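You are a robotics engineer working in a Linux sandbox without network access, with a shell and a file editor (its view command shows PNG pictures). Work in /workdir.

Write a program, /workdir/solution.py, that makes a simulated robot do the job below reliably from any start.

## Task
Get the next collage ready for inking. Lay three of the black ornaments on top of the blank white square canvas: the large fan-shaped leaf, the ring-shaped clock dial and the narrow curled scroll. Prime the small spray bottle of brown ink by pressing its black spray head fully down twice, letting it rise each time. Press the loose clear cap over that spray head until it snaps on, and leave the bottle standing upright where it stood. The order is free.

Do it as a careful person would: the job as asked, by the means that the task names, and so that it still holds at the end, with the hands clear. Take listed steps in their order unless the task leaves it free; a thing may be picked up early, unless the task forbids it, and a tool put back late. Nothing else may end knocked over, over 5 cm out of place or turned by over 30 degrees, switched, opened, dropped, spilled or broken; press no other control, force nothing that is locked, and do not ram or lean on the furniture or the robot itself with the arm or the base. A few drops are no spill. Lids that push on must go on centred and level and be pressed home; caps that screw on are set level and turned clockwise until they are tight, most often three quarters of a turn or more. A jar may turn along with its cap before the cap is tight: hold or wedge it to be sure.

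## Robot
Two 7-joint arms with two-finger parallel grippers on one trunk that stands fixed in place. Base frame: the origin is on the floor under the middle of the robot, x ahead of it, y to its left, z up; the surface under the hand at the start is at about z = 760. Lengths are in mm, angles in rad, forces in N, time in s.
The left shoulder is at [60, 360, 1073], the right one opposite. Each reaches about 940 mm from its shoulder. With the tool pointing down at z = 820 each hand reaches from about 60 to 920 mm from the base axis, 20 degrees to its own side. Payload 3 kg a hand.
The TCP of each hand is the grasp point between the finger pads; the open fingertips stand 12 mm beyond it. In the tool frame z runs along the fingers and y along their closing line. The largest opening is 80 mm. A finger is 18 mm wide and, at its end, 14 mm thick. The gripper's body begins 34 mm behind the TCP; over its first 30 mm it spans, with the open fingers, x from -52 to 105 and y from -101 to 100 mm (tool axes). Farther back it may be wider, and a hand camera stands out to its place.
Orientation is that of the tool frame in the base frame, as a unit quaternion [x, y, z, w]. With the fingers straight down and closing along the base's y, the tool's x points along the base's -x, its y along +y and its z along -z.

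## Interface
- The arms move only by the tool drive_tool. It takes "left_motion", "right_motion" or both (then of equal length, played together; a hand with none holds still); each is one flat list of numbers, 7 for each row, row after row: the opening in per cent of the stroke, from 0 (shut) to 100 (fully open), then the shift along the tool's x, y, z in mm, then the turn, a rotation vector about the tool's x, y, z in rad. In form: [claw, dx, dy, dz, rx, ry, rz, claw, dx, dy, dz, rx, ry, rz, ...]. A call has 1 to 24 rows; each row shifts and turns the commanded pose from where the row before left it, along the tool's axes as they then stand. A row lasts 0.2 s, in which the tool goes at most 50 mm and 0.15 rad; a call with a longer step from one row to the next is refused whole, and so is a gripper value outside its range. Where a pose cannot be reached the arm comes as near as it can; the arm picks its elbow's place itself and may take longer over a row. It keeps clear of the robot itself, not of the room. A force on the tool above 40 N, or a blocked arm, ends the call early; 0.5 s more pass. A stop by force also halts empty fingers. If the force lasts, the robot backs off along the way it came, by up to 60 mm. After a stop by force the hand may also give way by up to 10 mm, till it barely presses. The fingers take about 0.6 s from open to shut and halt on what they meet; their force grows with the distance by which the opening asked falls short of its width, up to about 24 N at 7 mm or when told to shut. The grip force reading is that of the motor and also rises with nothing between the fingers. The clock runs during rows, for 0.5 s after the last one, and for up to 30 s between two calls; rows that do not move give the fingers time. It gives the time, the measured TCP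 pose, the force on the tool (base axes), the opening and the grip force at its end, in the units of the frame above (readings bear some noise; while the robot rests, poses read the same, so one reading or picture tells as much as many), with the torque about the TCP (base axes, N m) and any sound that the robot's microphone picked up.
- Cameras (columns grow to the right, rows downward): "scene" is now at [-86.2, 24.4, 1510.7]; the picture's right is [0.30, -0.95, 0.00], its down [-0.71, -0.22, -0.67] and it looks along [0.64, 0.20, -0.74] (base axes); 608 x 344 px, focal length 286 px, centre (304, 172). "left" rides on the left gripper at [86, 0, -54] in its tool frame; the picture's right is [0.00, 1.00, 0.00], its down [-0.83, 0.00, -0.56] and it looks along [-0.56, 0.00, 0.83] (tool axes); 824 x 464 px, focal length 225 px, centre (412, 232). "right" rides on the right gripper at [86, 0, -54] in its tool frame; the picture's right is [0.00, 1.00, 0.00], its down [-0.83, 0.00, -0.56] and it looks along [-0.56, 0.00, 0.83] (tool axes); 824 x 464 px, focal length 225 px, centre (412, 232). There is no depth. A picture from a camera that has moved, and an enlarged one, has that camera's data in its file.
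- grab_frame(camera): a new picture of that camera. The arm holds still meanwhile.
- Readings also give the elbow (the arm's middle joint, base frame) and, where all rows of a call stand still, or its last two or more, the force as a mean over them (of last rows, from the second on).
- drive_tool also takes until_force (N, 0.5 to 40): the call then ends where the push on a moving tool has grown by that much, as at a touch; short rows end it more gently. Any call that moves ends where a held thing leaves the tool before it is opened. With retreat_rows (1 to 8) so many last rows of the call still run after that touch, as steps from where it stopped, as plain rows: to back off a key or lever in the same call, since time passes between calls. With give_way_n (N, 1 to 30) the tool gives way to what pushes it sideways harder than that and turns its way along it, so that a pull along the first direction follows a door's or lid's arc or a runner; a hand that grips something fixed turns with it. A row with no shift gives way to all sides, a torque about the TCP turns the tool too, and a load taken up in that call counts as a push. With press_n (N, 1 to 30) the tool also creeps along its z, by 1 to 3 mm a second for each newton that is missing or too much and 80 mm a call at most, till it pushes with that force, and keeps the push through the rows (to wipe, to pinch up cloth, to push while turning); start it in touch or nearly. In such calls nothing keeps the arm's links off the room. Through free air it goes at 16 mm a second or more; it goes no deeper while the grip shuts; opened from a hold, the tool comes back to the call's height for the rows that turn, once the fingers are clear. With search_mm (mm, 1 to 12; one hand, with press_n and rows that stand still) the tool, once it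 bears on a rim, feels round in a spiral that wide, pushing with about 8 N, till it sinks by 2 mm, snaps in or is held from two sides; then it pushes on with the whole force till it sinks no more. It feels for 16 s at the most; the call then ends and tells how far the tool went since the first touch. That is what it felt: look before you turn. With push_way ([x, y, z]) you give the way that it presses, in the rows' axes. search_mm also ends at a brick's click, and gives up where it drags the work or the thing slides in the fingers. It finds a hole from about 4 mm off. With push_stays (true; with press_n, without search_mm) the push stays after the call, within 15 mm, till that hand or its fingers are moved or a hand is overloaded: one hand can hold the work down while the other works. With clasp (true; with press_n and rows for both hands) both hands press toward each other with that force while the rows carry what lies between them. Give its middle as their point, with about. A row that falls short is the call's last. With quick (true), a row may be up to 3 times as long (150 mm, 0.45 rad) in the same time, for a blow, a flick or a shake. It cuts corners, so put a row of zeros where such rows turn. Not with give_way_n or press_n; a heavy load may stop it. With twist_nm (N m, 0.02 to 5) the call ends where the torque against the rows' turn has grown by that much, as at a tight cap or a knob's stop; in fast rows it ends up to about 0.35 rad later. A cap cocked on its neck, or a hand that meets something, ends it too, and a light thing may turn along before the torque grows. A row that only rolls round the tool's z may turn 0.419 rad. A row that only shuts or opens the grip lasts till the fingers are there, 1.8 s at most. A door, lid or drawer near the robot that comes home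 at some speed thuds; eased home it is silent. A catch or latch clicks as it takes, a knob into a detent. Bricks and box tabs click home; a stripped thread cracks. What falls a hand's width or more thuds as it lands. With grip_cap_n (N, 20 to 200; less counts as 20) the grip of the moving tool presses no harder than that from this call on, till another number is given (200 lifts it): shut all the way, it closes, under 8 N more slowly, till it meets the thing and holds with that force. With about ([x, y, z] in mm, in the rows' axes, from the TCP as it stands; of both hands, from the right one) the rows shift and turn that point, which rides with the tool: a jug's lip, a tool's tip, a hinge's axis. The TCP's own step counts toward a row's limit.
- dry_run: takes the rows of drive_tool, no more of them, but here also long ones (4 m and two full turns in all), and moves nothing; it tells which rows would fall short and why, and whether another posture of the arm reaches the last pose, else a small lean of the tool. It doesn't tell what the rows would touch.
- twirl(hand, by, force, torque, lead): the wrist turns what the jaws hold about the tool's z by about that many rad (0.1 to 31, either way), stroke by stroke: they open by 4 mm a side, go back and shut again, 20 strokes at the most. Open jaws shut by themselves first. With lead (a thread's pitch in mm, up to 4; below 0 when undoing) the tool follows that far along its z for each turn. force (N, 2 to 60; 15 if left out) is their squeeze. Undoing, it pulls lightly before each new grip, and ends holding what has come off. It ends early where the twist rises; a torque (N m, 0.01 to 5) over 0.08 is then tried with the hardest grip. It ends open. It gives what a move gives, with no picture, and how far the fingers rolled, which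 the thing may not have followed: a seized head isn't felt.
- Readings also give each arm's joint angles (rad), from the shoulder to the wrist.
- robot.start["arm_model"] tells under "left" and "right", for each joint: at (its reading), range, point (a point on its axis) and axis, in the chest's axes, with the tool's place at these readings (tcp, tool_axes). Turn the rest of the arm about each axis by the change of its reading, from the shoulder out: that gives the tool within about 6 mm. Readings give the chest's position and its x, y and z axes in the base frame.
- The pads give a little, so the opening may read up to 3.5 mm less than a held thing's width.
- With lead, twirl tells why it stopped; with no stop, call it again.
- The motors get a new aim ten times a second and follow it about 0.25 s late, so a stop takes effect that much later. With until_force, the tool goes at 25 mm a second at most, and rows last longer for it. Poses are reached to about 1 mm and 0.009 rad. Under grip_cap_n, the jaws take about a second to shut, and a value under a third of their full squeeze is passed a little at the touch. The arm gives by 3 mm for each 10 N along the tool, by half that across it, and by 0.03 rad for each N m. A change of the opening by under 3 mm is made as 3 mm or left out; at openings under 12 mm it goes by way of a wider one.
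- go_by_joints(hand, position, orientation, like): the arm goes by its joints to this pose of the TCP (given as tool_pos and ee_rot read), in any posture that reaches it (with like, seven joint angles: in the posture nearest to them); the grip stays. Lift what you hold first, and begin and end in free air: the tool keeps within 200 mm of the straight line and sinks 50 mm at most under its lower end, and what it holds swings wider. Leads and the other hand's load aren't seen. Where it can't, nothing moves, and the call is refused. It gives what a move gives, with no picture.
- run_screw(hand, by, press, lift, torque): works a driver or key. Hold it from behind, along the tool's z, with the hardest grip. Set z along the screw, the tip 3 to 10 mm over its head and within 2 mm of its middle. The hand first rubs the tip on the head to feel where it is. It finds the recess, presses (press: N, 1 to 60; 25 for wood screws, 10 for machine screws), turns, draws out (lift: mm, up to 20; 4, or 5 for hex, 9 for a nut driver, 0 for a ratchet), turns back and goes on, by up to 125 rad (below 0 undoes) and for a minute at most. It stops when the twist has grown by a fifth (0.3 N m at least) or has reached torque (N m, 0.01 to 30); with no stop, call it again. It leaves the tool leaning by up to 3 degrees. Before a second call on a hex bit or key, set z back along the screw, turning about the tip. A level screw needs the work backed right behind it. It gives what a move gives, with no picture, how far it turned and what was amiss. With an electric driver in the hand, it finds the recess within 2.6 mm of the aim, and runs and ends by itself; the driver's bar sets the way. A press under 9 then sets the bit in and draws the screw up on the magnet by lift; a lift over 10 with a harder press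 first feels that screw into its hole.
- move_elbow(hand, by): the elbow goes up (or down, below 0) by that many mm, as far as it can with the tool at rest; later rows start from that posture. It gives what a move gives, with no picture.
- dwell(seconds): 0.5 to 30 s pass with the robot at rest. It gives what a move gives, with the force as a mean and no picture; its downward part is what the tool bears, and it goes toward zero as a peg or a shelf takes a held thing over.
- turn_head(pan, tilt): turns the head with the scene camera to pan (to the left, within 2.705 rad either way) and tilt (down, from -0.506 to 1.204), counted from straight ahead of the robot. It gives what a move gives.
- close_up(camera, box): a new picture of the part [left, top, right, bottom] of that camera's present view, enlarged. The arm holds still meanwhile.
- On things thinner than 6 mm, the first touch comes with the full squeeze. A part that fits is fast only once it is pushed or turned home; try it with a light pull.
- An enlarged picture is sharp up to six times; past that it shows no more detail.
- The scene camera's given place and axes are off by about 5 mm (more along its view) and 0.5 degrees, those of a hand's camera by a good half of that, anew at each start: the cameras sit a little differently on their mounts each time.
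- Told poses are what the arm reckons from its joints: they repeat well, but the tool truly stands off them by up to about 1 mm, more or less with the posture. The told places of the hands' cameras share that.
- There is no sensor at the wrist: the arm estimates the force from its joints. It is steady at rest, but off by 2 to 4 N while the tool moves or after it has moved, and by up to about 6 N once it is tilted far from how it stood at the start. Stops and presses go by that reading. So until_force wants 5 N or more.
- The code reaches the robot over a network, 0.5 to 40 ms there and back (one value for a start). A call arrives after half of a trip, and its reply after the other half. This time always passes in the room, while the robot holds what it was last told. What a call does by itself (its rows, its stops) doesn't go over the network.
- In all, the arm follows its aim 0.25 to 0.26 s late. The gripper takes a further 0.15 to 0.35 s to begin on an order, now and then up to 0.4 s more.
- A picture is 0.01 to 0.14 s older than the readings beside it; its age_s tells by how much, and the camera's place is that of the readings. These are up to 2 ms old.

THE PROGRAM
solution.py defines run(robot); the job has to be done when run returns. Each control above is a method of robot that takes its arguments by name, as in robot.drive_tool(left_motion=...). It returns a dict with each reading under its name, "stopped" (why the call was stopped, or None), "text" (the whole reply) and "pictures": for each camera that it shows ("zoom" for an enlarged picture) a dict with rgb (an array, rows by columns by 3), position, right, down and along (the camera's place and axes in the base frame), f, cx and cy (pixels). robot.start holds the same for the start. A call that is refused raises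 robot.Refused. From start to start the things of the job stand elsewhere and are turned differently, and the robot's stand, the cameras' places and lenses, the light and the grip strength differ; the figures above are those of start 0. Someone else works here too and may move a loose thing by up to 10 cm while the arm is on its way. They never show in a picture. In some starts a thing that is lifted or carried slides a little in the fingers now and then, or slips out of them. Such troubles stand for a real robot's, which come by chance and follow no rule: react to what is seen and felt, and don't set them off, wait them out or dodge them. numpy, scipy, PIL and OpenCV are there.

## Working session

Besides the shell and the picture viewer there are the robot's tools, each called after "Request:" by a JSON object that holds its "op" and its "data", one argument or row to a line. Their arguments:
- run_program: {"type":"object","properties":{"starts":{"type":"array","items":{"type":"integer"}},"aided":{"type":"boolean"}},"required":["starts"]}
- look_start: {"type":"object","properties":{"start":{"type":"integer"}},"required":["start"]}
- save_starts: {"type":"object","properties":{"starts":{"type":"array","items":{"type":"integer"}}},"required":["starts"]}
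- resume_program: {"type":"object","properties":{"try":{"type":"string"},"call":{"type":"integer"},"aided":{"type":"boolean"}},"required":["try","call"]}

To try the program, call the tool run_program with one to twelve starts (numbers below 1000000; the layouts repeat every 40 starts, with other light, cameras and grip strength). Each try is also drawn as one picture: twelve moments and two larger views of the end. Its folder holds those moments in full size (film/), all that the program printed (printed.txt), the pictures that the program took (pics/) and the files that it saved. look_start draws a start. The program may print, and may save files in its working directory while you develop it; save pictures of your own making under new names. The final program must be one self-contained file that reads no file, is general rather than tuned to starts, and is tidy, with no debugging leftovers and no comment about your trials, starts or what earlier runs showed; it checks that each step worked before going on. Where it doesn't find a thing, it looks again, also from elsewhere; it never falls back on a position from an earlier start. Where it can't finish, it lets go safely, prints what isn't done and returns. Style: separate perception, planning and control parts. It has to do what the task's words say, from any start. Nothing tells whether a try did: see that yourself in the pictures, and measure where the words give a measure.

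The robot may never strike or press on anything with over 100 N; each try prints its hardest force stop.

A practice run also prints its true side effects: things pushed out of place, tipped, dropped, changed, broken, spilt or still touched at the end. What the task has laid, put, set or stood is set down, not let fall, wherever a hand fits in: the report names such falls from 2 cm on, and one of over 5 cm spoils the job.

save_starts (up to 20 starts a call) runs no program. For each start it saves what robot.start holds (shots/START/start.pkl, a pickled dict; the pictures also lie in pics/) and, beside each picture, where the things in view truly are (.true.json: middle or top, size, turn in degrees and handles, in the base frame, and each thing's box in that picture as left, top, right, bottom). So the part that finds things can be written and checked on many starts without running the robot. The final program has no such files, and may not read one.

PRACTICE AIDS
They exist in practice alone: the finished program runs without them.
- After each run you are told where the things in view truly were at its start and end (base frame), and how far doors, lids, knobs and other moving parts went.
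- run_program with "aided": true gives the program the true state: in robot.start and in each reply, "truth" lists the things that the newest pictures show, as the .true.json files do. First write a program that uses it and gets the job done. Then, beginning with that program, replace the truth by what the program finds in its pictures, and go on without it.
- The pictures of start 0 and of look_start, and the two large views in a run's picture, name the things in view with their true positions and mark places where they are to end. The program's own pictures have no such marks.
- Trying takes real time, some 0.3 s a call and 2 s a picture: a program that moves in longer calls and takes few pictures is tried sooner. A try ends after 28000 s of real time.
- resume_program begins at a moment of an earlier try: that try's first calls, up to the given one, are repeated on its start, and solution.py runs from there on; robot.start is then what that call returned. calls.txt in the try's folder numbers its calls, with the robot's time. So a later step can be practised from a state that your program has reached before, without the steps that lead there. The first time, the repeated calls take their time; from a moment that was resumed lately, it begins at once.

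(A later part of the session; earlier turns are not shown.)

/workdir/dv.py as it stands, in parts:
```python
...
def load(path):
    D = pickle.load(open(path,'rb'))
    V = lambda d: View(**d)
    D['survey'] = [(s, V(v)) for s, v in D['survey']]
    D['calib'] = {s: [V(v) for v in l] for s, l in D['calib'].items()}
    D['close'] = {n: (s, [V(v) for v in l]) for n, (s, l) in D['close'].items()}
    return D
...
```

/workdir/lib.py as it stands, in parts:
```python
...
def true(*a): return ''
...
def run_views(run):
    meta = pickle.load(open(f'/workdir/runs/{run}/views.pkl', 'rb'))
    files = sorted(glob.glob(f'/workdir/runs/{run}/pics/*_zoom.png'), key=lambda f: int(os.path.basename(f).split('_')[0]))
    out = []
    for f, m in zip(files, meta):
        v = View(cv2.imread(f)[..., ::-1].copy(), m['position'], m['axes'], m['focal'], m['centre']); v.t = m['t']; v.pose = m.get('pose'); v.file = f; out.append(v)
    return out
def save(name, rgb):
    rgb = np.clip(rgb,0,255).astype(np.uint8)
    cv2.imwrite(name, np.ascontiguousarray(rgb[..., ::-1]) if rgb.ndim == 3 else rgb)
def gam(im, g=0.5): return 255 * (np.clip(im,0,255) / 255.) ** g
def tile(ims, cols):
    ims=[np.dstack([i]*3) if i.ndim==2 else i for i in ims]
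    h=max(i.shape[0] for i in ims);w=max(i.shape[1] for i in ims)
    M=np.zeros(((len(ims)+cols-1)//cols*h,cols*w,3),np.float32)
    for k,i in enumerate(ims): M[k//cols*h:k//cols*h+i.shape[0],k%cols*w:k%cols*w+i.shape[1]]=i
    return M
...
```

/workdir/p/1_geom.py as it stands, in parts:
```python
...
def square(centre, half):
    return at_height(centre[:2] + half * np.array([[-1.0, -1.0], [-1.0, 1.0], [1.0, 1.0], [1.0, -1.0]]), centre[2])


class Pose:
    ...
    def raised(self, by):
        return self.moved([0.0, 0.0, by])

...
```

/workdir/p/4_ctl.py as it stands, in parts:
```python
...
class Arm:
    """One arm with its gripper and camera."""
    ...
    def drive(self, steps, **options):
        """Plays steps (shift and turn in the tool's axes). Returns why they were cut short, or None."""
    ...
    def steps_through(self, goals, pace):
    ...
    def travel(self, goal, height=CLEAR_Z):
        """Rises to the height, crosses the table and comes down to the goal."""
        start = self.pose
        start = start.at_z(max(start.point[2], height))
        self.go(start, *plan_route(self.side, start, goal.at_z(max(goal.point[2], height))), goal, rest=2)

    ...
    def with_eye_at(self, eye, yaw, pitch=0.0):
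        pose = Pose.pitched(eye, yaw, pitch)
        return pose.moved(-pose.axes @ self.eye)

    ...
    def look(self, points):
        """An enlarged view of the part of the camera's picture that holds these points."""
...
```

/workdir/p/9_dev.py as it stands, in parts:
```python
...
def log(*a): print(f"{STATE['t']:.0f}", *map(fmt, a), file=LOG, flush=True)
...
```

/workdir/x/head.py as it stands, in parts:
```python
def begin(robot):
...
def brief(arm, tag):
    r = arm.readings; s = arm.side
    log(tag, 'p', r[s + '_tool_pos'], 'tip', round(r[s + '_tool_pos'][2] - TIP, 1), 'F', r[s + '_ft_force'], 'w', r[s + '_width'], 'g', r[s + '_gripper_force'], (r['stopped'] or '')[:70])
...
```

```bash
cd /workdir && cat p/4_ctl.py
```

```text
# ======================================================================
# Control
# ======================================================================

class Trouble(Exception):
    """A step did not work out."""


class Missing(Trouble):
    """A thing is nowhere on the table."""


class Arm:
    """One arm with its gripper and camera."""

    def __init__(self, robot, side):
        self.robot, self.side, self.readings = robot, side, robot.start
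        self.opening, self.sounds = STROKE, []
        self.lens = View.from_picture(robot.start["pictures"][side])
        pose = self.pose
        self.eye, self.eye_axes = pose.axes.T @ (self.lens.position - pose.point), pose.axes.T @ self.lens.axes
        self.mount_error = np.zeros(6)

    def read(self, name):
        return np.array(self.readings[f"{self.side}_{name}"], float)

    @property
    def pose(self):
        return wound(self.side, Pose.from_axes(self.read("tool_pos"), Rotation.from_quat(self.read("ee_rot")).as_matrix()))

    @property
    def push(self):
        return self.read("ft_force")[2]

    @property
    def width(self):
        return float(self.read("width"))

    @property
    def squeeze(self):
        return float(self.read("gripper_force"))

    @property
    def holds(self):
        return self.squeeze > 8.0 and self.width > 4.0

    def heard(self, sound):
        return any(sound in line for line in self.sounds)

    def drive(self, steps, **options):
        """Plays steps (shift and turn in the tool's axes). Returns why they were cut short, or None."""
        for first in range(0, len(steps), 24):
            rows = [float(v) for step in steps[first:first + 24] for v in (100 * self.opening / STROKE, *step)]
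            self.readings = self.robot.drive_tool(**{f"{self.side}_motion": rows}, **options)
            self.sounds += [line for line in self.readings["text"].splitlines() if line.startswith("heard")]
            note(self)  #DEV
            if self.readings["stopped"]:
                return self.readings["stopped"]
        return None

    def steps_through(self, goals, pace):
        steps, here = [], self.pose
        for goal in goals:
            goal = wound(self.side, goal)
            angle = abs(goal.yaw - here.yaw) + np.linalg.norm(goal.lean - here.lean)
            count = int(max(np.linalg.norm(goal.point - here.point) / pace, angle / 0.14)) + 1
            poses = [here.toward(goal, share) for share in np.linspace(0, 1, count + 1)]
            steps += [[*a.axes.T @ (b.point - a.point), *Rotation.from_matrix(a.axes.T @ b.axes).as_rotvec()]
                      for a, b in zip(poses, poses[1:])]
            here = goal
        return steps

    def go(self, *goals, pace=45.0, rest=0):
        """Moves in straight lines, pace mm to a row, and rests for some rows."""
        stopped = self.drive(self.steps_through(goals, pace) + [np.zeros(6)] * rest)
        if stopped:
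            raise Trouble(f"the {self.side} arm was stopped: {stopped}")

    def travel(self, goal, height=CLEAR_Z):
        """Rises to the height, crosses the table and comes down to the goal."""
        start = self.pose
        start = start.at_z(max(start.point[2], height))
        self.go(start, *plan_route(self.side, start, goal.at_z(max(goal.point[2], height))), goal, rest=2)

    def settle(self, goal, within=0.5):
        for _ in range(4):
            if np.linalg.norm(self.pose.point - goal.point) < within:
                return
            self.go(goal, pace=15.0, rest=1)
        if np.linalg.norm(self.pose.point - goal.point) > 3.0:
            raise Trouble(f"the {self.side} arm does not get to its goal")

    def feel(self, goal, force=6.0, pace=2.0):
        """Moves gently toward the goal. Tells whether it touched something on the way."""
        stopped = self.drive(self.steps_through([goal], pace), until_force=force)
        if stopped and "force" not in stopped:
            raise Trouble(f"the {self.side} arm was stopped: {stopped}")
        return bool(stopped)

    def press(self, done, unloaded, limit, pace=1.3):
        """Presses straight down in small steps until done(), or until it pushes with the limit."""
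        start = self.pose
        while not done() and self.push - unloaded < limit and start.point[2] - self.pose.point[2] < 15.0:
            self.go(self.pose.moved([*0.7 * (start.point - self.pose.point)[:2], -pace]))

    def ease_off(self, unloaded):
        for _ in range(4):
            if self.push - unloaded < 3.0:
                return
            self.go(self.pose.raised((self.push - unloaded) / 2.6), pace=4.0)

    def jaws(self, opening):
        self.opening = float(np.clip(opening, 0.0, STROKE))
        self.go(rest=2)

    def pinch(self, width):
        """Closes the fingers step by step on a thing of about this width. Tells whether they hold it."""
        for opening in np.arange(width + 1.6, width - 15.0, -3.2):
            self.opening = min(opening, STROKE)
            stopped = self.drive([np.zeros(6)] * 2)
            log('  pinch', opening, self.width, self.squeeze, self.pose.point[2] - TIP, self.push)  #DEV
            if stopped and "left the tool" not in stopped:
                return False
            if self.squeeze > 19.0:
                return True
        return False

    def put_back(self, pose):
        """Sets what the hand still holds down where it was taken, and opens it."""
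        if self.holds:
            self.travel(pose.raised(20.0), self.pose.point[2])
            self.feel(pose.raised(-2.0), force=5.0)
        self.jaws(self.width + 12.0)

    def withdraw(self):
        self.go(self.pose.raised(12.0), pace=6.0)
        self.go(self.pose.at_z(max(self.pose.point[2], CLEAR_Z)))

    def park(self):
        sign = np.sign(SHOULDERS[self.side][1])
        self.travel(Pose([200.0, sign * 680.0, 1100.0], sign))

    def with_eye_at(self, eye, yaw, pitch=0.0):
        pose = Pose.pitched(eye, yaw, pitch)
        return pose.moved(-pose.axes @ self.eye)

    def viewing_pose(self, point, height, back=0.0, aside=(0.0,)):
        """A pose from which the camera looks down on a point, and that it can step aside from."""
        def cost(pose):
            steps = at_height(np.outer(aside, heading(pose.yaw + np.pi / 2)), 0.0)
            return (shortfall(reach(self.side, pose, pose.point + steps).min(), 50.0, 5.0)
                    + 0.1 * abs(wound(self.side, pose).yaw - self.pose.yaw))

        return min((self.with_eye_at(at_height(point[:2] - back * heading(yaw), height), yaw) for yaw in YAWS), key=cost)

    def look(self, points):
        """An enlarged view of the part of the camera's picture that holds these points."""
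        pose, size = self.pose, np.array(self.lens.rgb.shape[1::-1], float)
        camera = View(None, pose.point + pose.axes @ self.eye, pose.axes @ self.eye_axes, self.lens.focal, self.lens.centre)
        pixels = np.clip(camera.project(points), 0, size)
        half = size / 2 * max(np.max(np.ptp(pixels, axis=0) / size), 1 / 6)
        middle = np.clip((pixels.min(axis=0) + pixels.max(axis=0)) / 2, half, size - half)
        reply = self.robot.close_up(camera=self.side, box=[int(round(v)) for v in (*(middle - half), *(middle + half))])
        return keep(reply, View.from_picture(reply["pictures"]["zoom"]).corrected(self.mount_error))  #DEV
        return View.from_picture(reply["pictures"]["zoom"]).corrected(self.mount_error)

    def calibrate(self):
        """Finds how the camera sits on the hand by viewing the work surface from several sides."""
        sign = np.sign(SHOULDERS[self.side][1])
        for x, y in ((620.0, 60.0), (680.0, 150.0), (560.0, -10.0)):
            spot, views = np.array([x, sign * y, TABLE_Z + 1.0]), []
            for yaw, height, back in ((0.9, 260, 0), (-0.5, 220, 120), (-1.9, 320, 20), (-3.2, 240, 40)):
                eye = at_height(spot[:2] - back * heading(sign * yaw), TABLE_Z + height)
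                self.travel(self.with_eye_at(eye, sign * yaw))
                views.append(self.look(square(spot, 75.0)))
            error = fit_mount_error(views, spot)
            if error is not None:
                self.mount_error = error
                return


Target = namedtuple("Target", "name search inspect least")


def in_each(search):
    return lambda views: merge([candidate for view in views for candidate in search(view)])


class Scout:
    """Shares the table between the arms and finds things with their cameras."""

    def __init__(self, robot):
        self.arms = {side: Arm(robot, side) for side in SHOULDERS}
        self.at_work, self.overview = "right", []
        self.targets = {
            "canvas": Target("canvas", search_canvas, self.inspect_canvas, 0.45),
            "bottle": Target("bottle", in_each(search_bottle), self.inspect_bottle, 0.6),
            "cap": Target("cap", in_each(search_cap), self.inspect_cap, 1.1),
            **{shape.name: Target(shape.name, in_each(partial(search_ornament, shape)),
                                  partial(self.inspect_ornament, shape), 0.75 * shape.least) for shape in SHAPES}}

    @property
    def arm(self):
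        return self.arms[self.at_work]

    def use(self, side):
        if side != self.at_work:
            self.arm.park()
            self.at_work = side
        return self.arms[side]

    def arm_for(self, *points):
        """The arm that reaches all these points with the most ease, or the one that holds something."""
        def cost(side):
            room = min(reach(side, Pose(point, middle_yaw(side, point))) for point in points)
            return max(60.0 - room, 0.0) + 10.0 * (side != self.at_work)

        return self.arm if self.arm.holds else self.use(min(SHOULDERS, key=cost))

    def survey(self):
        """Calibrates both cameras and takes wide views of the table."""
        for side, y in (("left", 240.0), ("right", -220.0)):
            arm = self.use(side)
            arm.calibrate()
            for x in (640.0, 450.0, 260.0):
                arm.travel(arm.with_eye_at([x, y, TABLE_Z + 420.0], 0.0))
                corners = [[x + ahead, y + left] for ahead in (-75, 150) for left in (-270, 270)]
                self.overview.append(arm.look(at_height(corners, TABLE_Z)))

    def look_around(self, place):
        """A view from right above that takes in the surroundings of a place."""
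        place = at_height(place, TABLE_Z)
        arm = self.arm_for(at_height(place, TABLE_Z + 200.0))
        arm.travel(arm.viewing_pose(place, TABLE_Z + 340.0, back=75.0))
        return arm.look(square(place, 150.0))

    def likely_places(self, target, last, around):
        def best_in(views, count):
            found = target.search(views)[:count]
            log('search', target.name, [(round(s, 2), p[:2].round()) for s, p in found])  #DEV
            return [place for score, place in found if score > target.least]

        if last is not None:
            yield last
            yield from best_in([self.look_around(last)], 3)
        yield from best_in(self.overview, 3)
        stations = [np.array([x, y]) for x in (300.0, 450.0, 600.0, 750.0) for y in np.arange(-450.0, 451.0, 180.0)]
        start = next(place[:2] for place in (last, around, np.array([500.0, 0.0])) if place is not None)
        for station in sorted(stations, key=lambda station: np.linalg.norm(station - start))[:6]:
            yield from best_in([self.look_around(station)], 2)

    def find(self, name, last=None, around=None):
        """Looks for a thing where it last was, then near there, then all over the table."""
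        target, tried = self.targets[name], []
        for place in self.likely_places(target, last, around):
            if sum(np.linalg.norm(place[:2] - other[:2]) < 15.0 for other in tried) < 2:
                tried.append(place)
                found = target.inspect(place)
                if found is not None:
                    return found
        raise Missing(f"the {name} was not found")

    def inspect_canvas(self, place):
        arm = self.arm_for(at_height(place, TABLE_Z + 200.0))
        arm.travel(arm.viewing_pose(place, TABLE_Z + 300.0, back=80.0))
        canvas = locate_canvas(arm.look(square(at_height(place, Canvas.TOP), 125.0)), place)
        log('canvas', canvas and (canvas.centre, np.degrees(canvas.angle), canvas.match), true('blank canvas'))  #DEV
        return canvas if canvas is not None and canvas.match > 0.55 else None

    def inspect_disc(self, place, radius):
        """The centre of a dark disc, seen from exactly above it."""
        arm = self.arm_for(place)
        for _ in range(3):
            arm.travel(arm.viewing_pose(place, max(place[2] + 190.0, CLEAR_Z + 55.0)))
            centre, size, match = locate_disc(arm.look(square(place, 26.0)), place, radius, 12.0)
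            log('disc', centre, size, match, true('brown ink mister' if radius > 12 else 'brown ink mister clear overcap'))  #DEV
            if match < 0.35:
                return None
            if np.linalg.norm(centre - place) < 2.5:
                return centre if match > 0.55 and abs(size - radius) < 1.0 else None
            place = centre
        return None

    def inspect_cap(self, place):
        return self.inspect_disc(place, CAP_RADIUS)

    def inspect_bottle(self, place):
        centre = self.inspect_disc(place, COLLAR_RADIUS)
        if centre is None:
            return None
        arm = self.arm
        arm.travel(arm.pose.moved(at_height(-80.0 * heading(arm.pose.yaw), 0.0)))
        return centre if self.still_there("bottle", centre, 4.0) else None

    def still_there(self, name, place, within):
        """Whether the camera, from where it is now, shows the bottle or the cap at this place."""
        corners = np.vstack([square(at_height(place, z), 30.0) for z in (TABLE_Z, place[2] + 20.0)])
        target = self.targets[name]
        found = target.search([self.arm.look(corners)])
        log('still', name, [(round(s, 2), (p - place)[:2].round(1)) for s, p in found[:3]])  #DEV
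        return any(score > 0.7 * target.least and np.linalg.norm((spot - place)[:2]) < within for score, spot in found)

    def inspect_ornament(self, shape, place):
        arm = self.arm_for(place)
        pose = arm.viewing_pose(place, CLEAR_Z + 60.0, back=15.0, aside=(-80.0, 0.0, 80.0))
        arm.travel(pose)
        views = [arm.look(square(place, 58.0))]
        guess = locate_ornament(shape, views, place, 58.0)
        log('glance', shape.name, guess and (guess.centre, guess.match))  #DEV
        if guess is None or guess.match < 0.7 * shape.least:
            return None
        for aside in (-80.0, 80.0):
            arm.travel(pose.moved(at_height(aside * heading(pose.yaw + np.pi / 2), 0.0)))
            views.append(arm.look(square(guess.centre, 50.0)))
        ornament = locate_ornament(shape, views, guess.centre, 50.0)
        log('ornament', shape.name, ornament and (ornament.centre, np.degrees(ornament.tip), ornament.match), true(shape.name))  #DEV
        return ornament if ornament is not None and ornament.match > shape.least else None
```

```bash
cd /workdir && cat p/5_job.py && cat p/9_dev.py && cat lg.sh xb.sh build.sh && cat x/head.py
```

```text
class HeldCap:
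    """The cap in a hand, and the moves that bring it onto the bottle.

    It fits too tightly to go on level, so its low edge is hooked over the spigot first.
    """

    TILT, OVERHANG = 0.11, 0.5

    def __init__(self, arm, place):
        self.arm, self.taken = arm, arm.pose
        self.mouth = self.taken.axes.T @ (at_height(place, TABLE_Z) - self.taken.point) * [1, 0, 1]
        self.spigot = None

    def pose_at(self, depth, tilt=0.0):
        """The pose that has the mouth this far under the spigot's top, with its low edge overhanging it."""
        axes = turn(at_height(tilt * heading(self.taken.yaw + np.pi / 2), 0.0)) @ self.taken.axes
        middle = self.spigot[:2] + self.OVERHANG * tilt / self.TILT * heading(self.taken.yaw)
        return Pose.from_axes(at_height(middle, SPIGOT_Z - depth) - axes @ self.mouth, axes)

    @property
    def middle(self):
        return self.arm.pose.point + self.arm.pose.axes @ self.mouth

    @property
    def depth(self):
        return SPIGOT_Z - self.middle[2]

    def sight(self, level):
        """Measures where the spigot is and, if the cap is level, where its mouth is in the hand."""
        view = self.arm.look(square(at_height(self.spigot, SPIGOT_Z - 5.0), 18.0))
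        seat, match = locate_seat(view, self.spigot)
        log('seat', (seat - self.spigot)[:2], match)  #DEV
        if match < 0.45:
            raise Trouble("the bottle does not show under the cap")
        self.spigot = seat
        if level:
            middle, match = locate_mouth(view, self.middle)
            log('mouth', self.mouth, self.arm.pose.axes.T @ (middle - self.arm.pose.point), match)  #DEV
            if match > 0.4:
                self.mouth = self.arm.pose.axes.T @ (middle - self.arm.pose.point)

    def lower_over_head(self):
        """Passes the cap over the spray head, and finds the spigot's top by touch and its middle by sight."""
        arm = self.arm
        arm.settle(self.pose_at(-28.0), within=1.0)
        if arm.feel(self.pose_at(-10.0), force=5.0):
            raise Trouble("the cap does not pass over the spray head")
        if not arm.feel(self.pose_at(8.0), force=5.0, pace=1.5):
            raise Trouble("the cap does not meet the bottle")
        log('level touch', self.depth, arm.push)  #DEV
        self.mouth[2] -= self.depth
        arm.go(self.pose_at(-3.0), pace=2.0, rest=1)
        self.sight(level=True)

    def hook(self, tilt):
        """Sets the tilted cap on the spigot and presses lightly. Tells whether it has begun to slide on."""
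        arm = self.arm
        for _ in range(3):
            arm.settle(self.pose_at(-4.5, tilt), within=0.35)
            unloaded = arm.push
            arm.feel(self.pose_at(2.0, tilt), force=5.0, pace=1.0)
            miss = arm.pose.axes.T @ (arm.pose.point - self.pose_at(self.depth, tilt).point)
            log('hook', tilt, self.depth, miss, arm.push - unloaded)  #DEV
            if self.depth > 0.5 or (abs(miss[0]) < 0.6 and abs(miss[1]) < 0.3):
                break
        arm.press(lambda: self.depth > 1.1, unloaded, limit=16.0, pace=1.0)
        log('hooked', self.depth, arm.push - unloaded)  #DEV
        if self.depth > 0.7:
            for share in (0.7, 0.35, 0.0):
                arm.go(self.pose_at(self.depth + 1.0, share * tilt), pace=0.7)
                log('  level', self.depth, arm.push - unloaded)  #DEV
        if self.depth > 2.0:
            arm.press(lambda: arm.heard("snap"), unloaded, limit=30.0)
        entered = self.depth > 2.0
        log('pressed', self.depth, arm.push - unloaded, arm.heard("snap"))  #DEV
        arm.ease_off(unloaded)
        return entered

    def slide_on(self):
        for attempt in range(8):
            if self.hook(self.TILT * (-1) ** attempt):
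                return
            self.arm.go(self.pose_at(-3.0), pace=2.0, rest=1)
            self.sight(level=True)
        raise Trouble("the cap does not go onto the bottle")


class BottleJob:
    """Primes the bottle and caps it."""

    def __init__(self, scout):
        self.scout = scout
        self.bottle = self.cap = None
        self.strokes, self.cap_is_on = 0, False

    def find_bottle(self):
        self.bottle = self.scout.find("bottle", self.bottle)

    def reach_over(self, top):
        """Brings the shut fingers just above something on the bottle's axis. Returns the pose that touches it."""
        self.find_bottle()
        arm = self.scout.arm
        contact = Pose(at_height(self.bottle, top + TIP), arm.pose.yaw)
        arm.jaws(0.0)
        arm.travel(contact.at_z(CLEAR_Z))
        if not self.scout.still_there("bottle", self.bottle, 4.0):
            raise Trouble("the bottle was moved")
        arm.settle(contact.raised(3.0))
        return contact

    def prime(self):
        contact = self.reach_over(HEAD_Z)
        while self.strokes < 2:
            self.stroke(contact)
        self.scout.arm.withdraw()

    def stroke(self, contact):
        """Presses the spray head down until it gives no further, and lets it rise."""
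        arm = self.scout.arm
        unloaded, trace = arm.push, []

        def bottomed():
            trace.append((contact.point[2] - arm.pose.point[2], arm.push - unloaded))
            return (len(trace) > 3 and trace[-1][0] > HEAD_TRAVEL - 1.5
                    and trace[-1][0] - trace[-4][0] < 0.4 and trace[-1][1] - trace[-4][1] > 5.0)

        arm.press(bottomed, unloaded, limit=33.0)
        travel, force = trace[-1]
        log('stroke', trace)  #DEV
        arm.ease_off(unloaded)
        arm.go(contact.raised(7.0), pace=4.0, rest=3)
        if force < 5.0 or not HEAD_TRAVEL - 2.0 < travel < HEAD_TRAVEL + 3.0:
            raise Trouble("the spray head did not go down as it should")
        self.strokes += 1
        arm.settle(contact.raised(3.0))

    def put_cap_on(self):
        if self.strokes < 2:
            raise Missing("the bottle is not primed")
        if not self.cap_is_on:
            self.find_bottle()
            self.cap = self.scout.find("cap", self.cap, around=self.bottle)
            self.fit(self.pick_cap())
        if not self.scout.arm.heard("snap"):
            self.press_cap_home()

    def pick_cap(self):
        arm = self.scout.arm_for(self.cap, self.bottle)
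        grasp = plan_cap_pick(arm.side, self.cap, self.bottle)
        arm.jaws(2 * CAP_RADIUS + 26.0)
        arm.travel(grasp.raised(70.0))
        if not self.scout.still_there("cap", self.cap, 4.0):
            raise Trouble("the cap was moved")
        arm.settle(grasp.raised(24.0), within=1.0)
        if arm.feel(grasp, pace=5.0):
            raise Trouble("something is in the way at the cap")
        arm.settle(grasp)
        arm.jaws(0.0)
        if abs(arm.width - 2 * CAP_RADIUS) > 4.5:
            arm.jaws(2 * CAP_RADIUS + 26.0)
            raise Trouble("the cap is not in the fingers")
        return HeldCap(arm, self.cap)

    def fit(self, cap):
        arm = cap.arm
        try:
            for _ in range(3):
                cap.spigot = self.bottle
                arm.travel(cap.pose_at(-50.0), TABLE_Z + 160.0)
                if self.scout.still_there("bottle", self.bottle, 4.0):
                    break
                self.find_bottle()
            cap.lower_over_head()
            cap.slide_on()
        except Trouble:
            arm.withdraw()
            arm.put_back(cap.taken)
            raise
        self.cap_is_on = True
        arm.jaws(2 * CAP_RADIUS + 24.0)
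        arm.withdraw()

    def press_cap_home(self):
        """Presses on the top of a cap that sits on the bottle but has not snapped."""
        arm = self.scout.arm
        contact = self.reach_over(SPIGOT_Z + CAP_HEIGHT)
        unloaded = arm.push
        arm.feel(contact.raised(-10.0))
        arm.press(lambda: arm.heard("snap"), unloaded, limit=35.0)
        arm.ease_off(unloaded)
        arm.withdraw()
        if not arm.heard("snap"):
            raise Trouble("the cap does not snap on")


class CollageJob:
    """Lays the ornaments on the canvas."""

    def __init__(self, scout, bottle_job):
        self.scout, self.bottle_job = scout, bottle_job
        self.canvas, self.ornaments, self.last_seen = None, {}, {}
        self.failed_picks = {shape: [] for shape in SHAPES}

    def find_canvas(self):
        """Finds the canvas. What lay on it is taken to have moved with it."""
        old = self.canvas
        self.canvas = self.scout.find("canvas", None if old is None else old.centre)
        if old is not None and np.linalg.norm(self.canvas.centre - old.centre) > 5.0:
            for shape in [shape for shape, ornament in self.ornaments.items() if old.margin(ornament.centre) > 0]:
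                self.last_seen[shape] += self.canvas.centre - old.centre
                self.find(shape)

    def find(self, shape):
        self.ornaments.pop(shape, None)
        ornament = self.ornaments[shape] = self.scout.find(shape.name, self.last_seen.get(shape))
        self.last_seen[shape] = ornament.centre.copy()
        return ornament

    def others(self, shape):
        return [ornament for other, ornament in self.ornaments.items() if other is not shape]

    def lay(self, shape):
        if self.canvas is None:
            self.find_canvas()
        if not lies_well(self.find(shape), self.canvas, self.others(shape)):
            self.move(self.ornaments[shape])
            if not lies_well(self.find(shape), self.canvas, self.others(shape)):
                raise Trouble(f"the {shape.name} does not lie flat on the canvas")

    def move(self, ornament):
        shape = ornament.shape
        pick = plan_pick(ornament, self.canvas, self.others(shape), self.bottle_job.bottle,
                         self.failed_picks[shape], self.scout.at_work)
        log('pick', shape.name, pick.side, pick.pose.point, pick.pose.yaw, pick.pitch, pick.width, reach(pick.side, pick.pose))  #DEV
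        arm = self.scout.use(pick.side)
        self.grip(arm, ornament, pick)
        taken = arm.pose
        try:
            arm.go(taken.raised(25.0), pace=6.0)
            log('lifted', arm.width, arm.squeeze)  #DEV
            if not arm.holds:
                self.failed_picks[shape].append(pick)
                raise Trouble(f"the {shape.name} is not in the fingers")
            self.set_down(arm, shape, pick)
        except Trouble:
            if not arm.holds:
                self.last_seen[shape] = at_height(arm.pose.point, TABLE_Z + 3.0)
            arm.put_back(taken)
            raise

    def grip(self, arm, ornament, pick):
        """Sets the fingertips on the surface beside the ornament and closes them on its edge."""
        shape = ornament.shape
        arm.jaws(pick.opening)
        arm.travel(pick.pose.raised(85.0))
        again = locate_ornament(shape, [arm.look(square(ornament.centre, 50.0))], ornament.centre, 50.0)
        log('again', again and (again.centre - ornament.centre, again.match))  #DEV
        if again is None or again.match < 0.7 * shape.least or np.linalg.norm(again.centre - ornament.centre) > 4.0:
            raise Trouble(f"the {shape.name} was moved")
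        arm.settle(pick.pose.raised(12.0), within=1.0)
        touched = arm.feel(pick.pose.raised(-6.0))
        tips = arm.pose.point[2] - tip_depth(pick.pitch)
        log('touch', touched, arm.pose.point - pick.pose.point, tips, arm.push)  #DEV
        if not arm.pinch(pick.width):
            self.failed_picks[shape].append(pick)
            arm.jaws(pick.opening)
            raise Trouble(f"the {shape.name} is not in the fingers")

    def set_down(self, arm, shape, pick):
        for _ in range(3):
            pose = plan_place(pick, self.canvas, self.others(shape), self.bottle_job.bottle)[1]
            height = plan_carry_height(arm.side, arm.pose, pose, self.bottle_job.bottle)
            log('place', pose.point, pose.yaw, reach(arm.side, pose), bottle_gap(self.bottle_job.bottle, pose), height)  #DEV
            arm.travel(pose.raised(35.0), height)
            again = locate_canvas(arm.look(square(self.canvas.centre, 125.0)), self.canvas.centre)
            log('canvas again', again and (again.centre - self.canvas.centre, again.match), true(shape.name))  #DEV
            if again is not None and np.linalg.norm(again.centre - self.canvas.centre) < 7.0:
                break
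            self.find_canvas()
        arm.settle(pose.raised(10.0), within=1.0)
        touched = arm.feel(pose.raised(-4.0), force=5.0)
        log('down', touched, arm.pose.point - pose.point, arm.push, arm.width)  #DEV
        arm.go(arm.pose.raised(1.0))
        arm.jaws(arm.width + 8.0)
        self.last_seen[shape] = at_height(pose.point[:2] + turn2(pose.yaw) @ pick.rim.mean(axis=0), Canvas.TOP + 2.0)
        arm.withdraw()


def attempt(scout, step, *arguments):
    """Repeats a step until it works. Returns the last trouble, or None."""
    for _ in range(5):
        try:
            step(*arguments)
            return None
        except Trouble as error:
            trouble = error
            log('TROUBLE', step.__name__, error)  #DEV
        scout.arm.withdraw()
        if isinstance(trouble, Missing):
            break
    return trouble


def run(robot):
    scout = Scout(robot)
    bottle = BottleJob(scout)
    collage = CollageJob(scout, bottle)
    scout.survey()
    troubles = {"priming the bottle": attempt(scout, bottle.prime),
                "capping the bottle": attempt(scout, bottle.put_cap_on)}
    for shape in SHAPES[1:]:
        attempt(scout, collage.find, shape)
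    for shape in SHAPES:
        troubles[f"laying the {shape.name}"] = attempt(scout, collage.lay, shape)
    for step, trouble in troubles.items():
        if trouble:
            print(f"Not done: {step} ({trouble})")
    finish()  #DEV


import pickle, time
np.set_printoptions(precision=2, suppress=True, legacy='1.25')
LOG = open('log.txt', 'w'); STATE = {'t': 0.0, 'truth': {}, 'views': []}
JOB = ('acanthus leaf ornament', 'blank canvas', 'clock dial ornament', 'scroll ornament', 'brown ink mister', 'brown ink mister clear overcap')
def fmt(x):
    if isinstance(x, (float, np.floating)): return f'{x:.2f}'
    if isinstance(x, np.ndarray) and x.ndim == 0: return f'{float(x):.2f}'
    if isinstance(x, (tuple, list, np.ndarray)): return '(' + ' '.join(fmt(v) for v in x).replace('.00', '') + ')'
    return str(x)
def log(*a): print(f"{STATE['t']:.0f}", *map(fmt, a), file=LOG, flush=True)
def absorb(r):
    for t in r.get('truth') or []:
        old = STATE['truth'].get(t['name'])
        if old and 'centre' in t and np.linalg.norm(np.subtract(t['centre'], old['centre'])) > 4 and t['name'] in JOB:
            log('   [truth]', t['name'], old['centre'], '->', t['centre'], t.get('tilt'))
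        STATE['truth'][t['name']] = t
def note(arm):
    r = arm.readings; STATE['t'] = r['time_s']; STATE['pose'] = (arm.side, arm.pose.point, arm.pose.axes)
    extra = [l[:150] for l in r['text'].split('\n') if 'reach' in l or l.startswith('heard')]
    if extra or (r['stopped'] and 'as much as was asked' not in r['stopped']): log('   !!', arm.side, r[arm.side + '_tool_pos'], r['stopped'], extra)
    import re
    m = re.search(r'limit at (\d+) N', r['stopped'] or '')
    if m and int(m.group(1)) > 300: raise SystemError('blow-up')
def keep(reply, view):
    absorb(reply); STATE['views'].append(dict(position=view.position, axes=view.axes, focal=view.focal, centre=view.centre, t=STATE['t'], pose=STATE.get('pose')))
    pickle.dump(STATE['views'], open('views.pkl', 'wb'))
    return view
def true(name):
    for n, t in STATE['truth'].items():
        if n == name or (name in n and 'ornament' in n): return ('true', t['centre'], t.get('yaw'), t.get('tilt'))
    return ''
def finish(): log('end')
#!/bin/bash
# lg.sh N [grep -v pattern]: logs of the last run call
cd /workdir; n=$(ls -d runs/* | tail -1 | cut -d_ -f1)
for d in ${n}_start*; do echo == $d; grep -v "${1:-calib\|disc\|glance\|search\|  pinch\|  level\|stroke\|click\|still\|ornament [dls]}" $d/log.txt | cut -c1-${3:-170} | head -${2:-70}; done
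#!/bin/bash
cd /workdir; cat p/[1-5]_*.py p/9_dev.py x/head.py x/$1.py > solution.py; python -m py_compile solution.py
#!/bin/bash
# build.sh dev|final
cd /workdir
if [ "$1" = final ]; then cat p/[1-5]_*.py | grep -v '#DEV$' > solution.py; else cat p/[1-5]_*.py p/9_dev.py > solution.py; fi
python -m pyflakes solution.py 2>/dev/null; python -m py_compile solution.py

def begin(robot):
    start = dict(robot.start)
    pics = dict(start.get('pictures') or {})
    for side in SHOULDERS:
        if side not in pics:
            r = robot.grab_frame(camera=side); pics[side] = r['pictures'][side]; absorb(r)
    start['pictures'] = pics
    class R:
        def __getattr__(self, n): return getattr(robot, n)
    r = R(); r.start = start
    return r
def brief(arm, tag):
    r = arm.readings; s = arm.side
    log(tag, 'p', r[s + '_tool_pos'], 'tip', round(r[s + '_tool_pos'][2] - TIP, 1), 'F', r[s + '_ft_force'], 'w', r[s + '_width'], 'g', r[s + '_gripper_force'], (r['stopped'] or '')[:70])
def peek(arm, name, half=50):
    arm.look(square(arm.pose.point - [0, 0, 12], half))
    log('   ', name, true(name), [t.get('foot_top_z') for n, t in STATE['truth'].items() if name in n])
```

```bash
cd /workdir && cat lib.py | head -80 && ls runs/022_start12 && sed -n 165,200p runs/022_start12/calls.txt | cut -c1-200 && ls runs/022_start12/pics | tail -50 | tr '\n' ' ' && grep -n "dial" runs/022_start12/log.txt | cut -c1-200
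```

```text
import glob, pickle, json, os, sys
import numpy as np, cv2
G = {}
src = ''.join(open(f).read() for f in sorted(glob.glob('/workdir/p/[1-5]_*.py')))
exec(compile(src, 'p', 'exec'), globals())
def log(*a): print(*a)
def true(*a): return ''
def pic(path):
    j = json.load(open(path.replace('.png', '.json')))
    return j, cv2.imread(path)[..., ::-1].copy()
def run_views(run):
    meta = pickle.load(open(f'/workdir/runs/{run}/views.pkl', 'rb'))
    files = sorted(glob.glob(f'/workdir/runs/{run}/pics/*_zoom.png'), key=lambda f: int(os.path.basename(f).split('_')[0]))
    out = []
    for f, m in zip(files, meta):
        v = View(cv2.imread(f)[..., ::-1].copy(), m['position'], m['axes'], m['focal'], m['centre']); v.t = m['t']; v.pose = m.get('pose'); v.file = f; out.append(v)
    return out
def save(name, rgb):
    rgb = np.clip(rgb,0,255).astype(np.uint8)
    cv2.imwrite(name, np.ascontiguousarray(rgb[..., ::-1]) if rgb.ndim == 3 else rgb)
def gam(im, g=0.5): return 255 * (np.clip(im,0,255) / 255.) ** g
def tile(ims, cols):
    ims=[np.dstack([i]*3) if i.ndim==2 else i for i in ims]
    h=max(i.shape[0] for i in ims);w=max(i.shape[1] for i in ims)
    M=np.zeros(((len(ims)+cols-1)//cols*h,cols*w,3),np.float32)
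    for k,i in enumerate(ims): M[k//cols*h:k//cols*h+i.shape[0],k%cols*w:k%cols*w+i.shape[1]]=i
    return M
np.set_printoptions(precision=2, suppress=True, legacy='1.25')
def mount_of(run, index):
    v = run_views(run)[index]
    j = json.load(open(v.file.replace('.png', '.json')))
    raw = View.from_picture(dict(j, rgb=v.rgb)) if 'right' in j else None
    return np.concatenate([raw.axes.T @ (v.position - raw.position), Rotation.from_matrix(raw.axes.T @ v.axes).as_rotvec()])
RUNS = sorted(glob.glob('/workdir/runs/00[78]_start*/data.pkl'))
def tag(p): return p.split('start')[1].split('/')[0]
def loadc(p):
    D = pickle.load(open(p, 'rb')); C = pickle.load(open('/workdir/calib.pkl', 'rb')); t = tag(p)
    mk = lambda d, s: View(d['rgb'], d['position'], d['axes'], d['focal'], d['centre']).corrected(C[t, s])
    D['survey'] = [mk(v, s) for s, v in D['survey']]
    D['close'] = {n: [mk(v, s) for v in l] for n, (s, l) in D['close'].items()}
    return D
def show(cs, c): return ' '.join(f"{s:.2f}{'*%.0f' % np.linalg.norm(x[:2]-c[:2]) if np.linalg.norm(x[:2]-c[:2]) < 15 else '(%.0f,%.0f)' % tuple(x[:2])}" for s, x in cs[:4])
calls.txt
film
film.png
log.txt
pics
printed.txt
solution.py
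views.pkl
165 226.3 s close_up
166 231.6 s drive_tool
167 231.6 s close_up
168 248.5 s drive_tool
169 248.5 s close_up
170 250.6 s drive_tool
171 250.6 s close_up
172 252.7 s drive_tool
173 252.7 s close_up
174 254.9 s drive_tool
175 260.4 s drive_tool
176 261.5 s drive_tool
177 261.5 s close_up
178 263.5 s drive_tool
179 266.3 s drive_tool
180 268.1 s drive_tool
181 269.7 s drive_tool
182 270.6 s drive_tool
183 271.5 s drive_tool
184 273.1 s drive_tool
185 276.6 s drive_tool
186 276.6 s close_up
187 278.4 s drive_tool
188 280.9 s drive_tool
189 281.6 s drive_tool
190 283.0 s drive_tool
191 284.1 s drive_tool
192 285.2 s drive_tool
193 286.9 s drive_tool
194 286.9 s close_up
195 288.9 s drive_tool
196 288.9 s close_up
197 291.3 s drive_tool
198 291.3 s close_up
199 294.8 s drive_tool
200 294.8 s close_up
230_zoom.json 230_zoom.png 233_zoom.json 233_zoom.png 235_zoom.json 235_zoom.png 237_zoom.json 237_zoom.png 239_zoom.json 239_zoom.png 241_zoom.json 241_zoom.png 245_zoom.json 245_zoom.png 254_zoom.json 254_zoom.png 256_zoom.json 256_zoom.png 259_zoom.json 259_zoom.png 261_zoom.json 261_zoom.png 263_zoom.json 263_zoom.png 271_zoom.json 271_zoom.png 274_zoom.json 274_zoom.png 276_zoom.json 276_zoom.png 278_zoom.json 278_zoom.png 280_zoom.json 280_zoom.png 282_zoom.json 282_zoom.png 284_zoom.json 284_zoom.png 286_zoom.json 286_zoom.png 290_zoom.json 290_zoom.png 299_zoom.json 299_zoom.png 308_zoom.json 308_zoom.png 310_zoom.json 310_zoom.png 312_zoom.json 312_zoom.png 44:232 search dial ((0.53 (778 207)) (0.24 (837 -184)) (0.18 (584 264)))
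45:248 glance dial ((775.94 208.14 763) 0.59)
46:253 ornament dial ((776.68 208.51 767.78) (-5.07 9.84) 0.68) (true (776 208 768) -37 12)
48:253 pick dial left (776.68 208.51 778.58) 0.26 0.00 57.58 68.58
58:277    [truth] clock dial ornament (776 208 768) -> (381 186 816) 11
62:287    [truth] clock dial ornament (381 186 816) -> (381 185 778) 0
63:287 glance dial ((381.43 185.26 779) 0.80)
64:291 ornament dial ((381.43 185.32 777.22) (0.03 -0.55) 0.80) (true (381 185 778) -34 0)
```

```bash
cd /workdir && ls shots | tr '\n' ' ' && python - <<'E'
import json,glob
for s in range(20):
    fs=glob.glob(f'shots/{s}/pics/*.true.json')
    seen={}
    for f in fs:
        d=json.load(open(f))
        items=d if isinstance(d,list) else d.get('things',d)
        for t in items: seen[t['name']]=t
    for n,t in seen.items():
        if 'dial' in n: print(s,n,t.get('centre'),t.get('yaw'),t.get('tilt'),t.get('size'),t.get('foot_top_z'))
    if s==0: print(list(seen)); print([t for n,t in seen.items() if 'paper' in n or 'mat' in n])
E
```

```text
0 1 10 11 12 13 14 15 16 17 18 19 2 3 4 5 6 7 8 9 0 clock dial ornament [747.0, 158.0, 763.0] -19.0 0 [58.0, 58.0, 3.0] [761.0, 764.0]
['acanthus leaf ornament', 'blank canvas', 'clock dial ornament', 'scroll ornament', 'brown ink mister spray head', 'brown ink mister pump collar', 'teal ink mister spray head', 'teal ink mister clear overcap', 'teal ink mister pump collar', 'teal ink mister', 'filigree diamond ornament', 'keyhole ornament', 'paper violet', 'gold wax tin lid']
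[{'name': 'paper violet', 'centre': [593.0, 371.0, 789.0], 'size': [29.0, 30.0, 8.0], 'yaw': -90.0, 'tilt': 0, 'foot_top_z': [784.0, 793.0], 'box': [484, 168, 504, 187]}]
1 clock dial ornament [609.0, 204.0, 762.0] 49.0 0 [58.0, 58.0, 3.0] [761.0, 764.0]
2 clock dial ornament [606.0, 66.0, 763.0] -33.0 0 [58.0, 58.0, 3.0] [761.0, 764.0]
3 clock dial ornament [635.0, -34.0, 763.0] -40.0 0 [58.0, 58.0, 3.0] [761.0, 764.0]
4 clock dial ornament [662.0, 187.0, 763.0] 10.0 1 [58.0, 58.0, 3.0] [761.0, 764.0]
5 clock dial ornament [549.0, 58.0, 763.0] -10.0 0 [58.0, 58.0, 3.0] [761.0, 764.0]
6 clock dial ornament [547.0, -20.0, 763.0] -176.0 0 [58.0, 58.0, 3.0] [761.0, 764.0]
7 clock dial ornament [593.0, 250.0, 763.0] 62.0 0 [58.0, 58.0, 3.0] [761.0, 764.0]
8 clock dial ornament [649.0, 33.0, 763.0] 61.0 0 [58.0, 58.0, 3.0] [761.0, 764.0]
9 clock dial ornament [685.0, 96.0, 762.0] -65.0 0 [58.0, 58.0, 3.0] [761.0, 764.0]
10 clock dial ornament [612.0, 87.0, 763.0] -110.0 0 [58.0, 58.0, 3.0] [761.0, 764.0]
11 clock dial ornament [780.0, 51.0, 775.0] -67.0 23 [58.0, 58.0, 3.0] [760.0, 790.0]
12 clock dial ornament [776.0, 208.0, 768.0] -37.0 12 [58.0, 58.0, 3.0] [759.0, 778.0]
13 clock dial ornament [592.0, 175.0, 763.0] -8.0 0 [58.0, 58.0, 3.0] [761.0, 764.0]
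14 clock dial ornament [748.0, 163.0, 763.0] -78.0 0 [58.0, 58.0, 3.0] [761.0, 764.0]
15 clock dial ornament [664.0, 153.0, 763.0] 39.0 0 [58.0, 58.0, 3.0] [761.0, 764.0]
16 clock dial ornament [645.0, -148.0, 762.0] -142.0 0 [58.0, 58.0, 3.0] [761.0, 764.0]
17 clock dial ornament [612.0, 0.0, 763.0] 92.0 0 [58.0, 58.0, 3.0] [761.0, 764.0]
18 clock dial ornament [572.0, 51.0, 763.0] -157.0 0 [58.0, 58.0, 3.0] [761.0, 764.0]
19 clock dial ornament [590.0, 143.0, 763.0] -124.0 0 [58.0, 58.0, 3.0] [761.0, 764.0]
```

```bash
cd /workdir && python - <<'E'
from lib import *
vs=run_views('022_start12')
sel=[v for v in vs if 247<v.t<262]
ims=[cv2.resize(gam(v.rgb,0.7),(824,464)) for v in sel]
print([v.t for v in sel])
save('v/a.png',tile(ims[:4],2))
E
```

```text
[248.5, 250.6, 252.7, 261.5]
```

View /workdir/v/a.png

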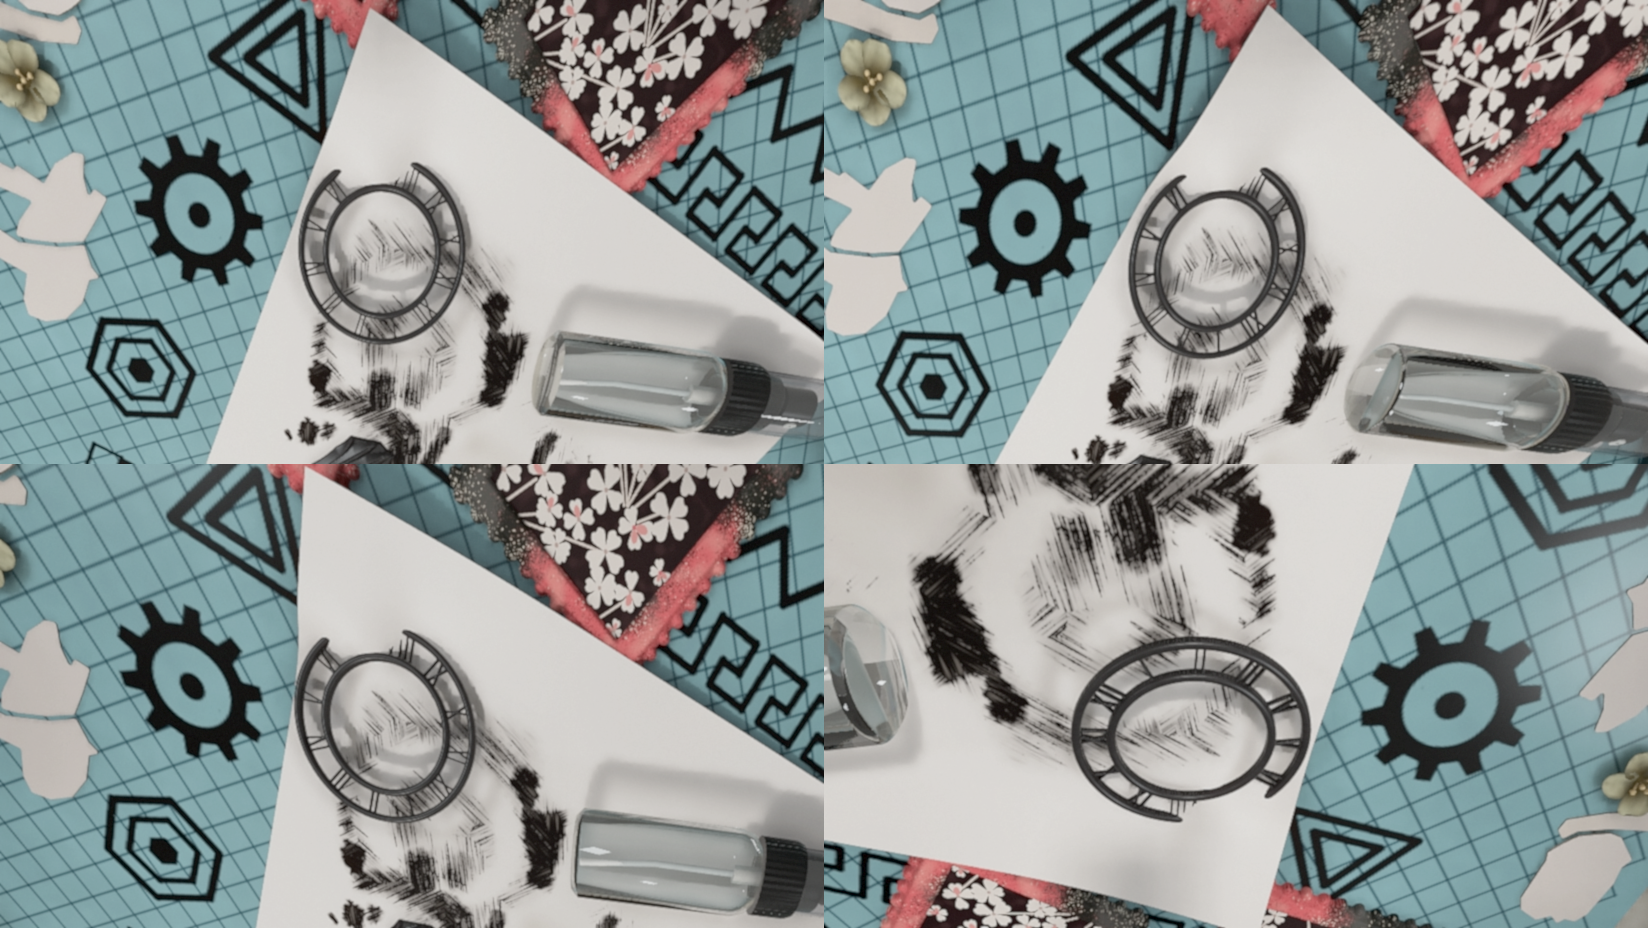

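```bash
cd /workdir && cat > x/stuck.py <<'E'
MODE = 'lift'
def run(robot):
    robot = begin(robot)
    L, R = Arm(robot, 'left'), Arm(robot, 'right')
    L.opening = 52.8 - 3.2 if L.width > 50 else L.width - 7
    brief(L, 'start')
    spot = np.array([776., 208., 790.])
    R.travel(R.with_eye_at([640, -60, 900], 1.1, -0.1))
    L.readings = R.readings
    def snap(tag):
        R.look(np.vstack([square(spot + [0, 0, dz], 90) for dz in (-30, 50)]))
        brief(L, tag); log('    ', true('dial'), [ (n, t['centre'], t['yaw']) for n, t in STATE['truth'].items() if n in ('water mister', 'acanthus leaf ornament')])
    snap('gripped')
    p = L.pose
    def mv(steps, **o):
        s = L.drive(steps, **o)
        if s: log('stopped', s)
    def goto(q, pace): mv(L.steps_through([q], pace))
    if MODE == 'lift':
        for h in (15, 30, 50, 70, 100):
            goto(p.raised(h), 6.0); snap(f'up {h}')
E
./xb.sh stuck; grep -n "pinch" runs/022_start12/log.txt | head -5
```

```text
51:268   pinch 59.18 59.00 0.10 762.70 1.10
52:270   pinch 55.98 56.50 15.70 762.80 0.90
53:271   pinch 52.78 56.50 16.40 762.80 1.20
54:272   pinch 49.58 56.50 26.90 762.80 0.90
74:316   pinch 64.28 63.40 3.10 762.70 0.80
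```

Request:
{"op": "resume_program", "data": {
  "try": "022_start12",
  "call": 183,
  "aided": true
}}

```text
start 12: the program ran to its end; ended at 287 s after 15 calls; force stops 0; side effects: scrap paper was pushed out of place; dial ornament is still touched; picture: runs/023_start12/film.png
truly, at the start (base frame, mm): acanthus leaf ornament middle [681.0, 172.0, 764.0], turned -90.0 degrees; blank canvas middle [359.0, 140.0, 768.0], turned 107.0 degrees; clock dial ornament middle [776.0, 208.0, 768.0], turned -37.0 degrees; scroll ornament middle [700.0, 92.0, 763.0], turned -90.0 degrees; brown ink mister spray head middle [420.0, -20.0, 859.0], slid to -0.0 (shut 0.0, open 5.0); brown ink mister pump collar middle [420.0, -20.0, 806.0], turned -90.0 degrees; teal ink mister spray head middle [580.0, -330.0, 859.0], slid to -0.0 (shut 0.0, open 5.0); teal ink mister clear overcap middle [580.0, -330.0, 856.0], turned -90.0 degrees; filigree diamond ornament middle [650.0, -160.0, 762.0], turned -90.0 degrees; teal ink mister pump collar middle [580.0, -330.0, 806.0], turned -90.0 degrees; keyhole ornament middle [650.0, -100.0, 763.0], turned -90.0 degrees; teal ink mister middle [580.0, -330.0, 797.0], turned -90.0 degrees; brown ink mister middle [420.0, -20.0, 797.0], turned -90.0 degrees; paper violet middle [558.0, 392.0, 789.0], turned -90.0 degrees; paper blossom middle [800.0, -75.0, 783.0], turned -90.0 degrees; paper violet middle [615.0, 378.0, 789.0], turned -90.0 degrees
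truly, at the end (base frame, mm): acanthus leaf ornament middle [683.0, 185.0, 766.0], turned -118.0 degrees; blank canvas middle [359.0, 140.0, 768.0], turned 107.0 degrees; clock dial ornament middle [776.0, 208.0, 868.0], turned -39.0 degrees; scroll ornament middle [710.0, 123.0, 763.0], turned -126.0 degrees; brown ink mister pump collar middle [419.0, -22.0, 806.0], turned -90.0 degrees; silicone craft mat middle [725.0, 40.0, 760.0], turned -90.0 degrees; water mister pump collar middle [756.0, 84.0, 776.0], turned -150.0 degrees; water mister middle [751.0, 92.0, 776.0], turned -150.0 degrees; paint-stained paper sheet middle [699.0, 159.0, 783.0], its own corners [[577.0, 290.0, 761.0], [545.0, 83.0, 761.0], [813.0, 32.0, 798.0], [811.0, 211.0, 898.0]], 86% lying open; water mister clear overcap middle [780.0, 41.0, 775.0], turned -150.0 degrees; water mister spray head middle [782.0, 39.0, 775.0], slid to -0.0 (shut 0.0, open 5.0); scalloped mini frame middle [868.0, 266.0, 763.0], turned -96.0 degrees; scalloped mini frame middle [879.0, 167.0, 763.0], turned -104.0 degrees; tiny paper flower middle [761.0, 325.0, 763.0], turned -90.0 degrees; tall mushroom cut-out middle [734.0, 324.0, 761.0], turned -90.0 degrees; label cut-out middle [795.0, 327.0, 762.0], turned -90.0 degrees
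truly, parts that move: brown ink mister spray head slides from 0 (shut) to 5 (open) mm: -0 at the start, -0 to 5 on the way, -0 at the end; teal ink mister spray head slides from 0 (shut) to 5 (open) mm: -0 at the start, -0 to -0 on the way, -0 at the end; water mister spray head slides from 0 (shut) to 5 (open) mm: -0 at the start, -0 to -0 on the way, -0 at the end
```

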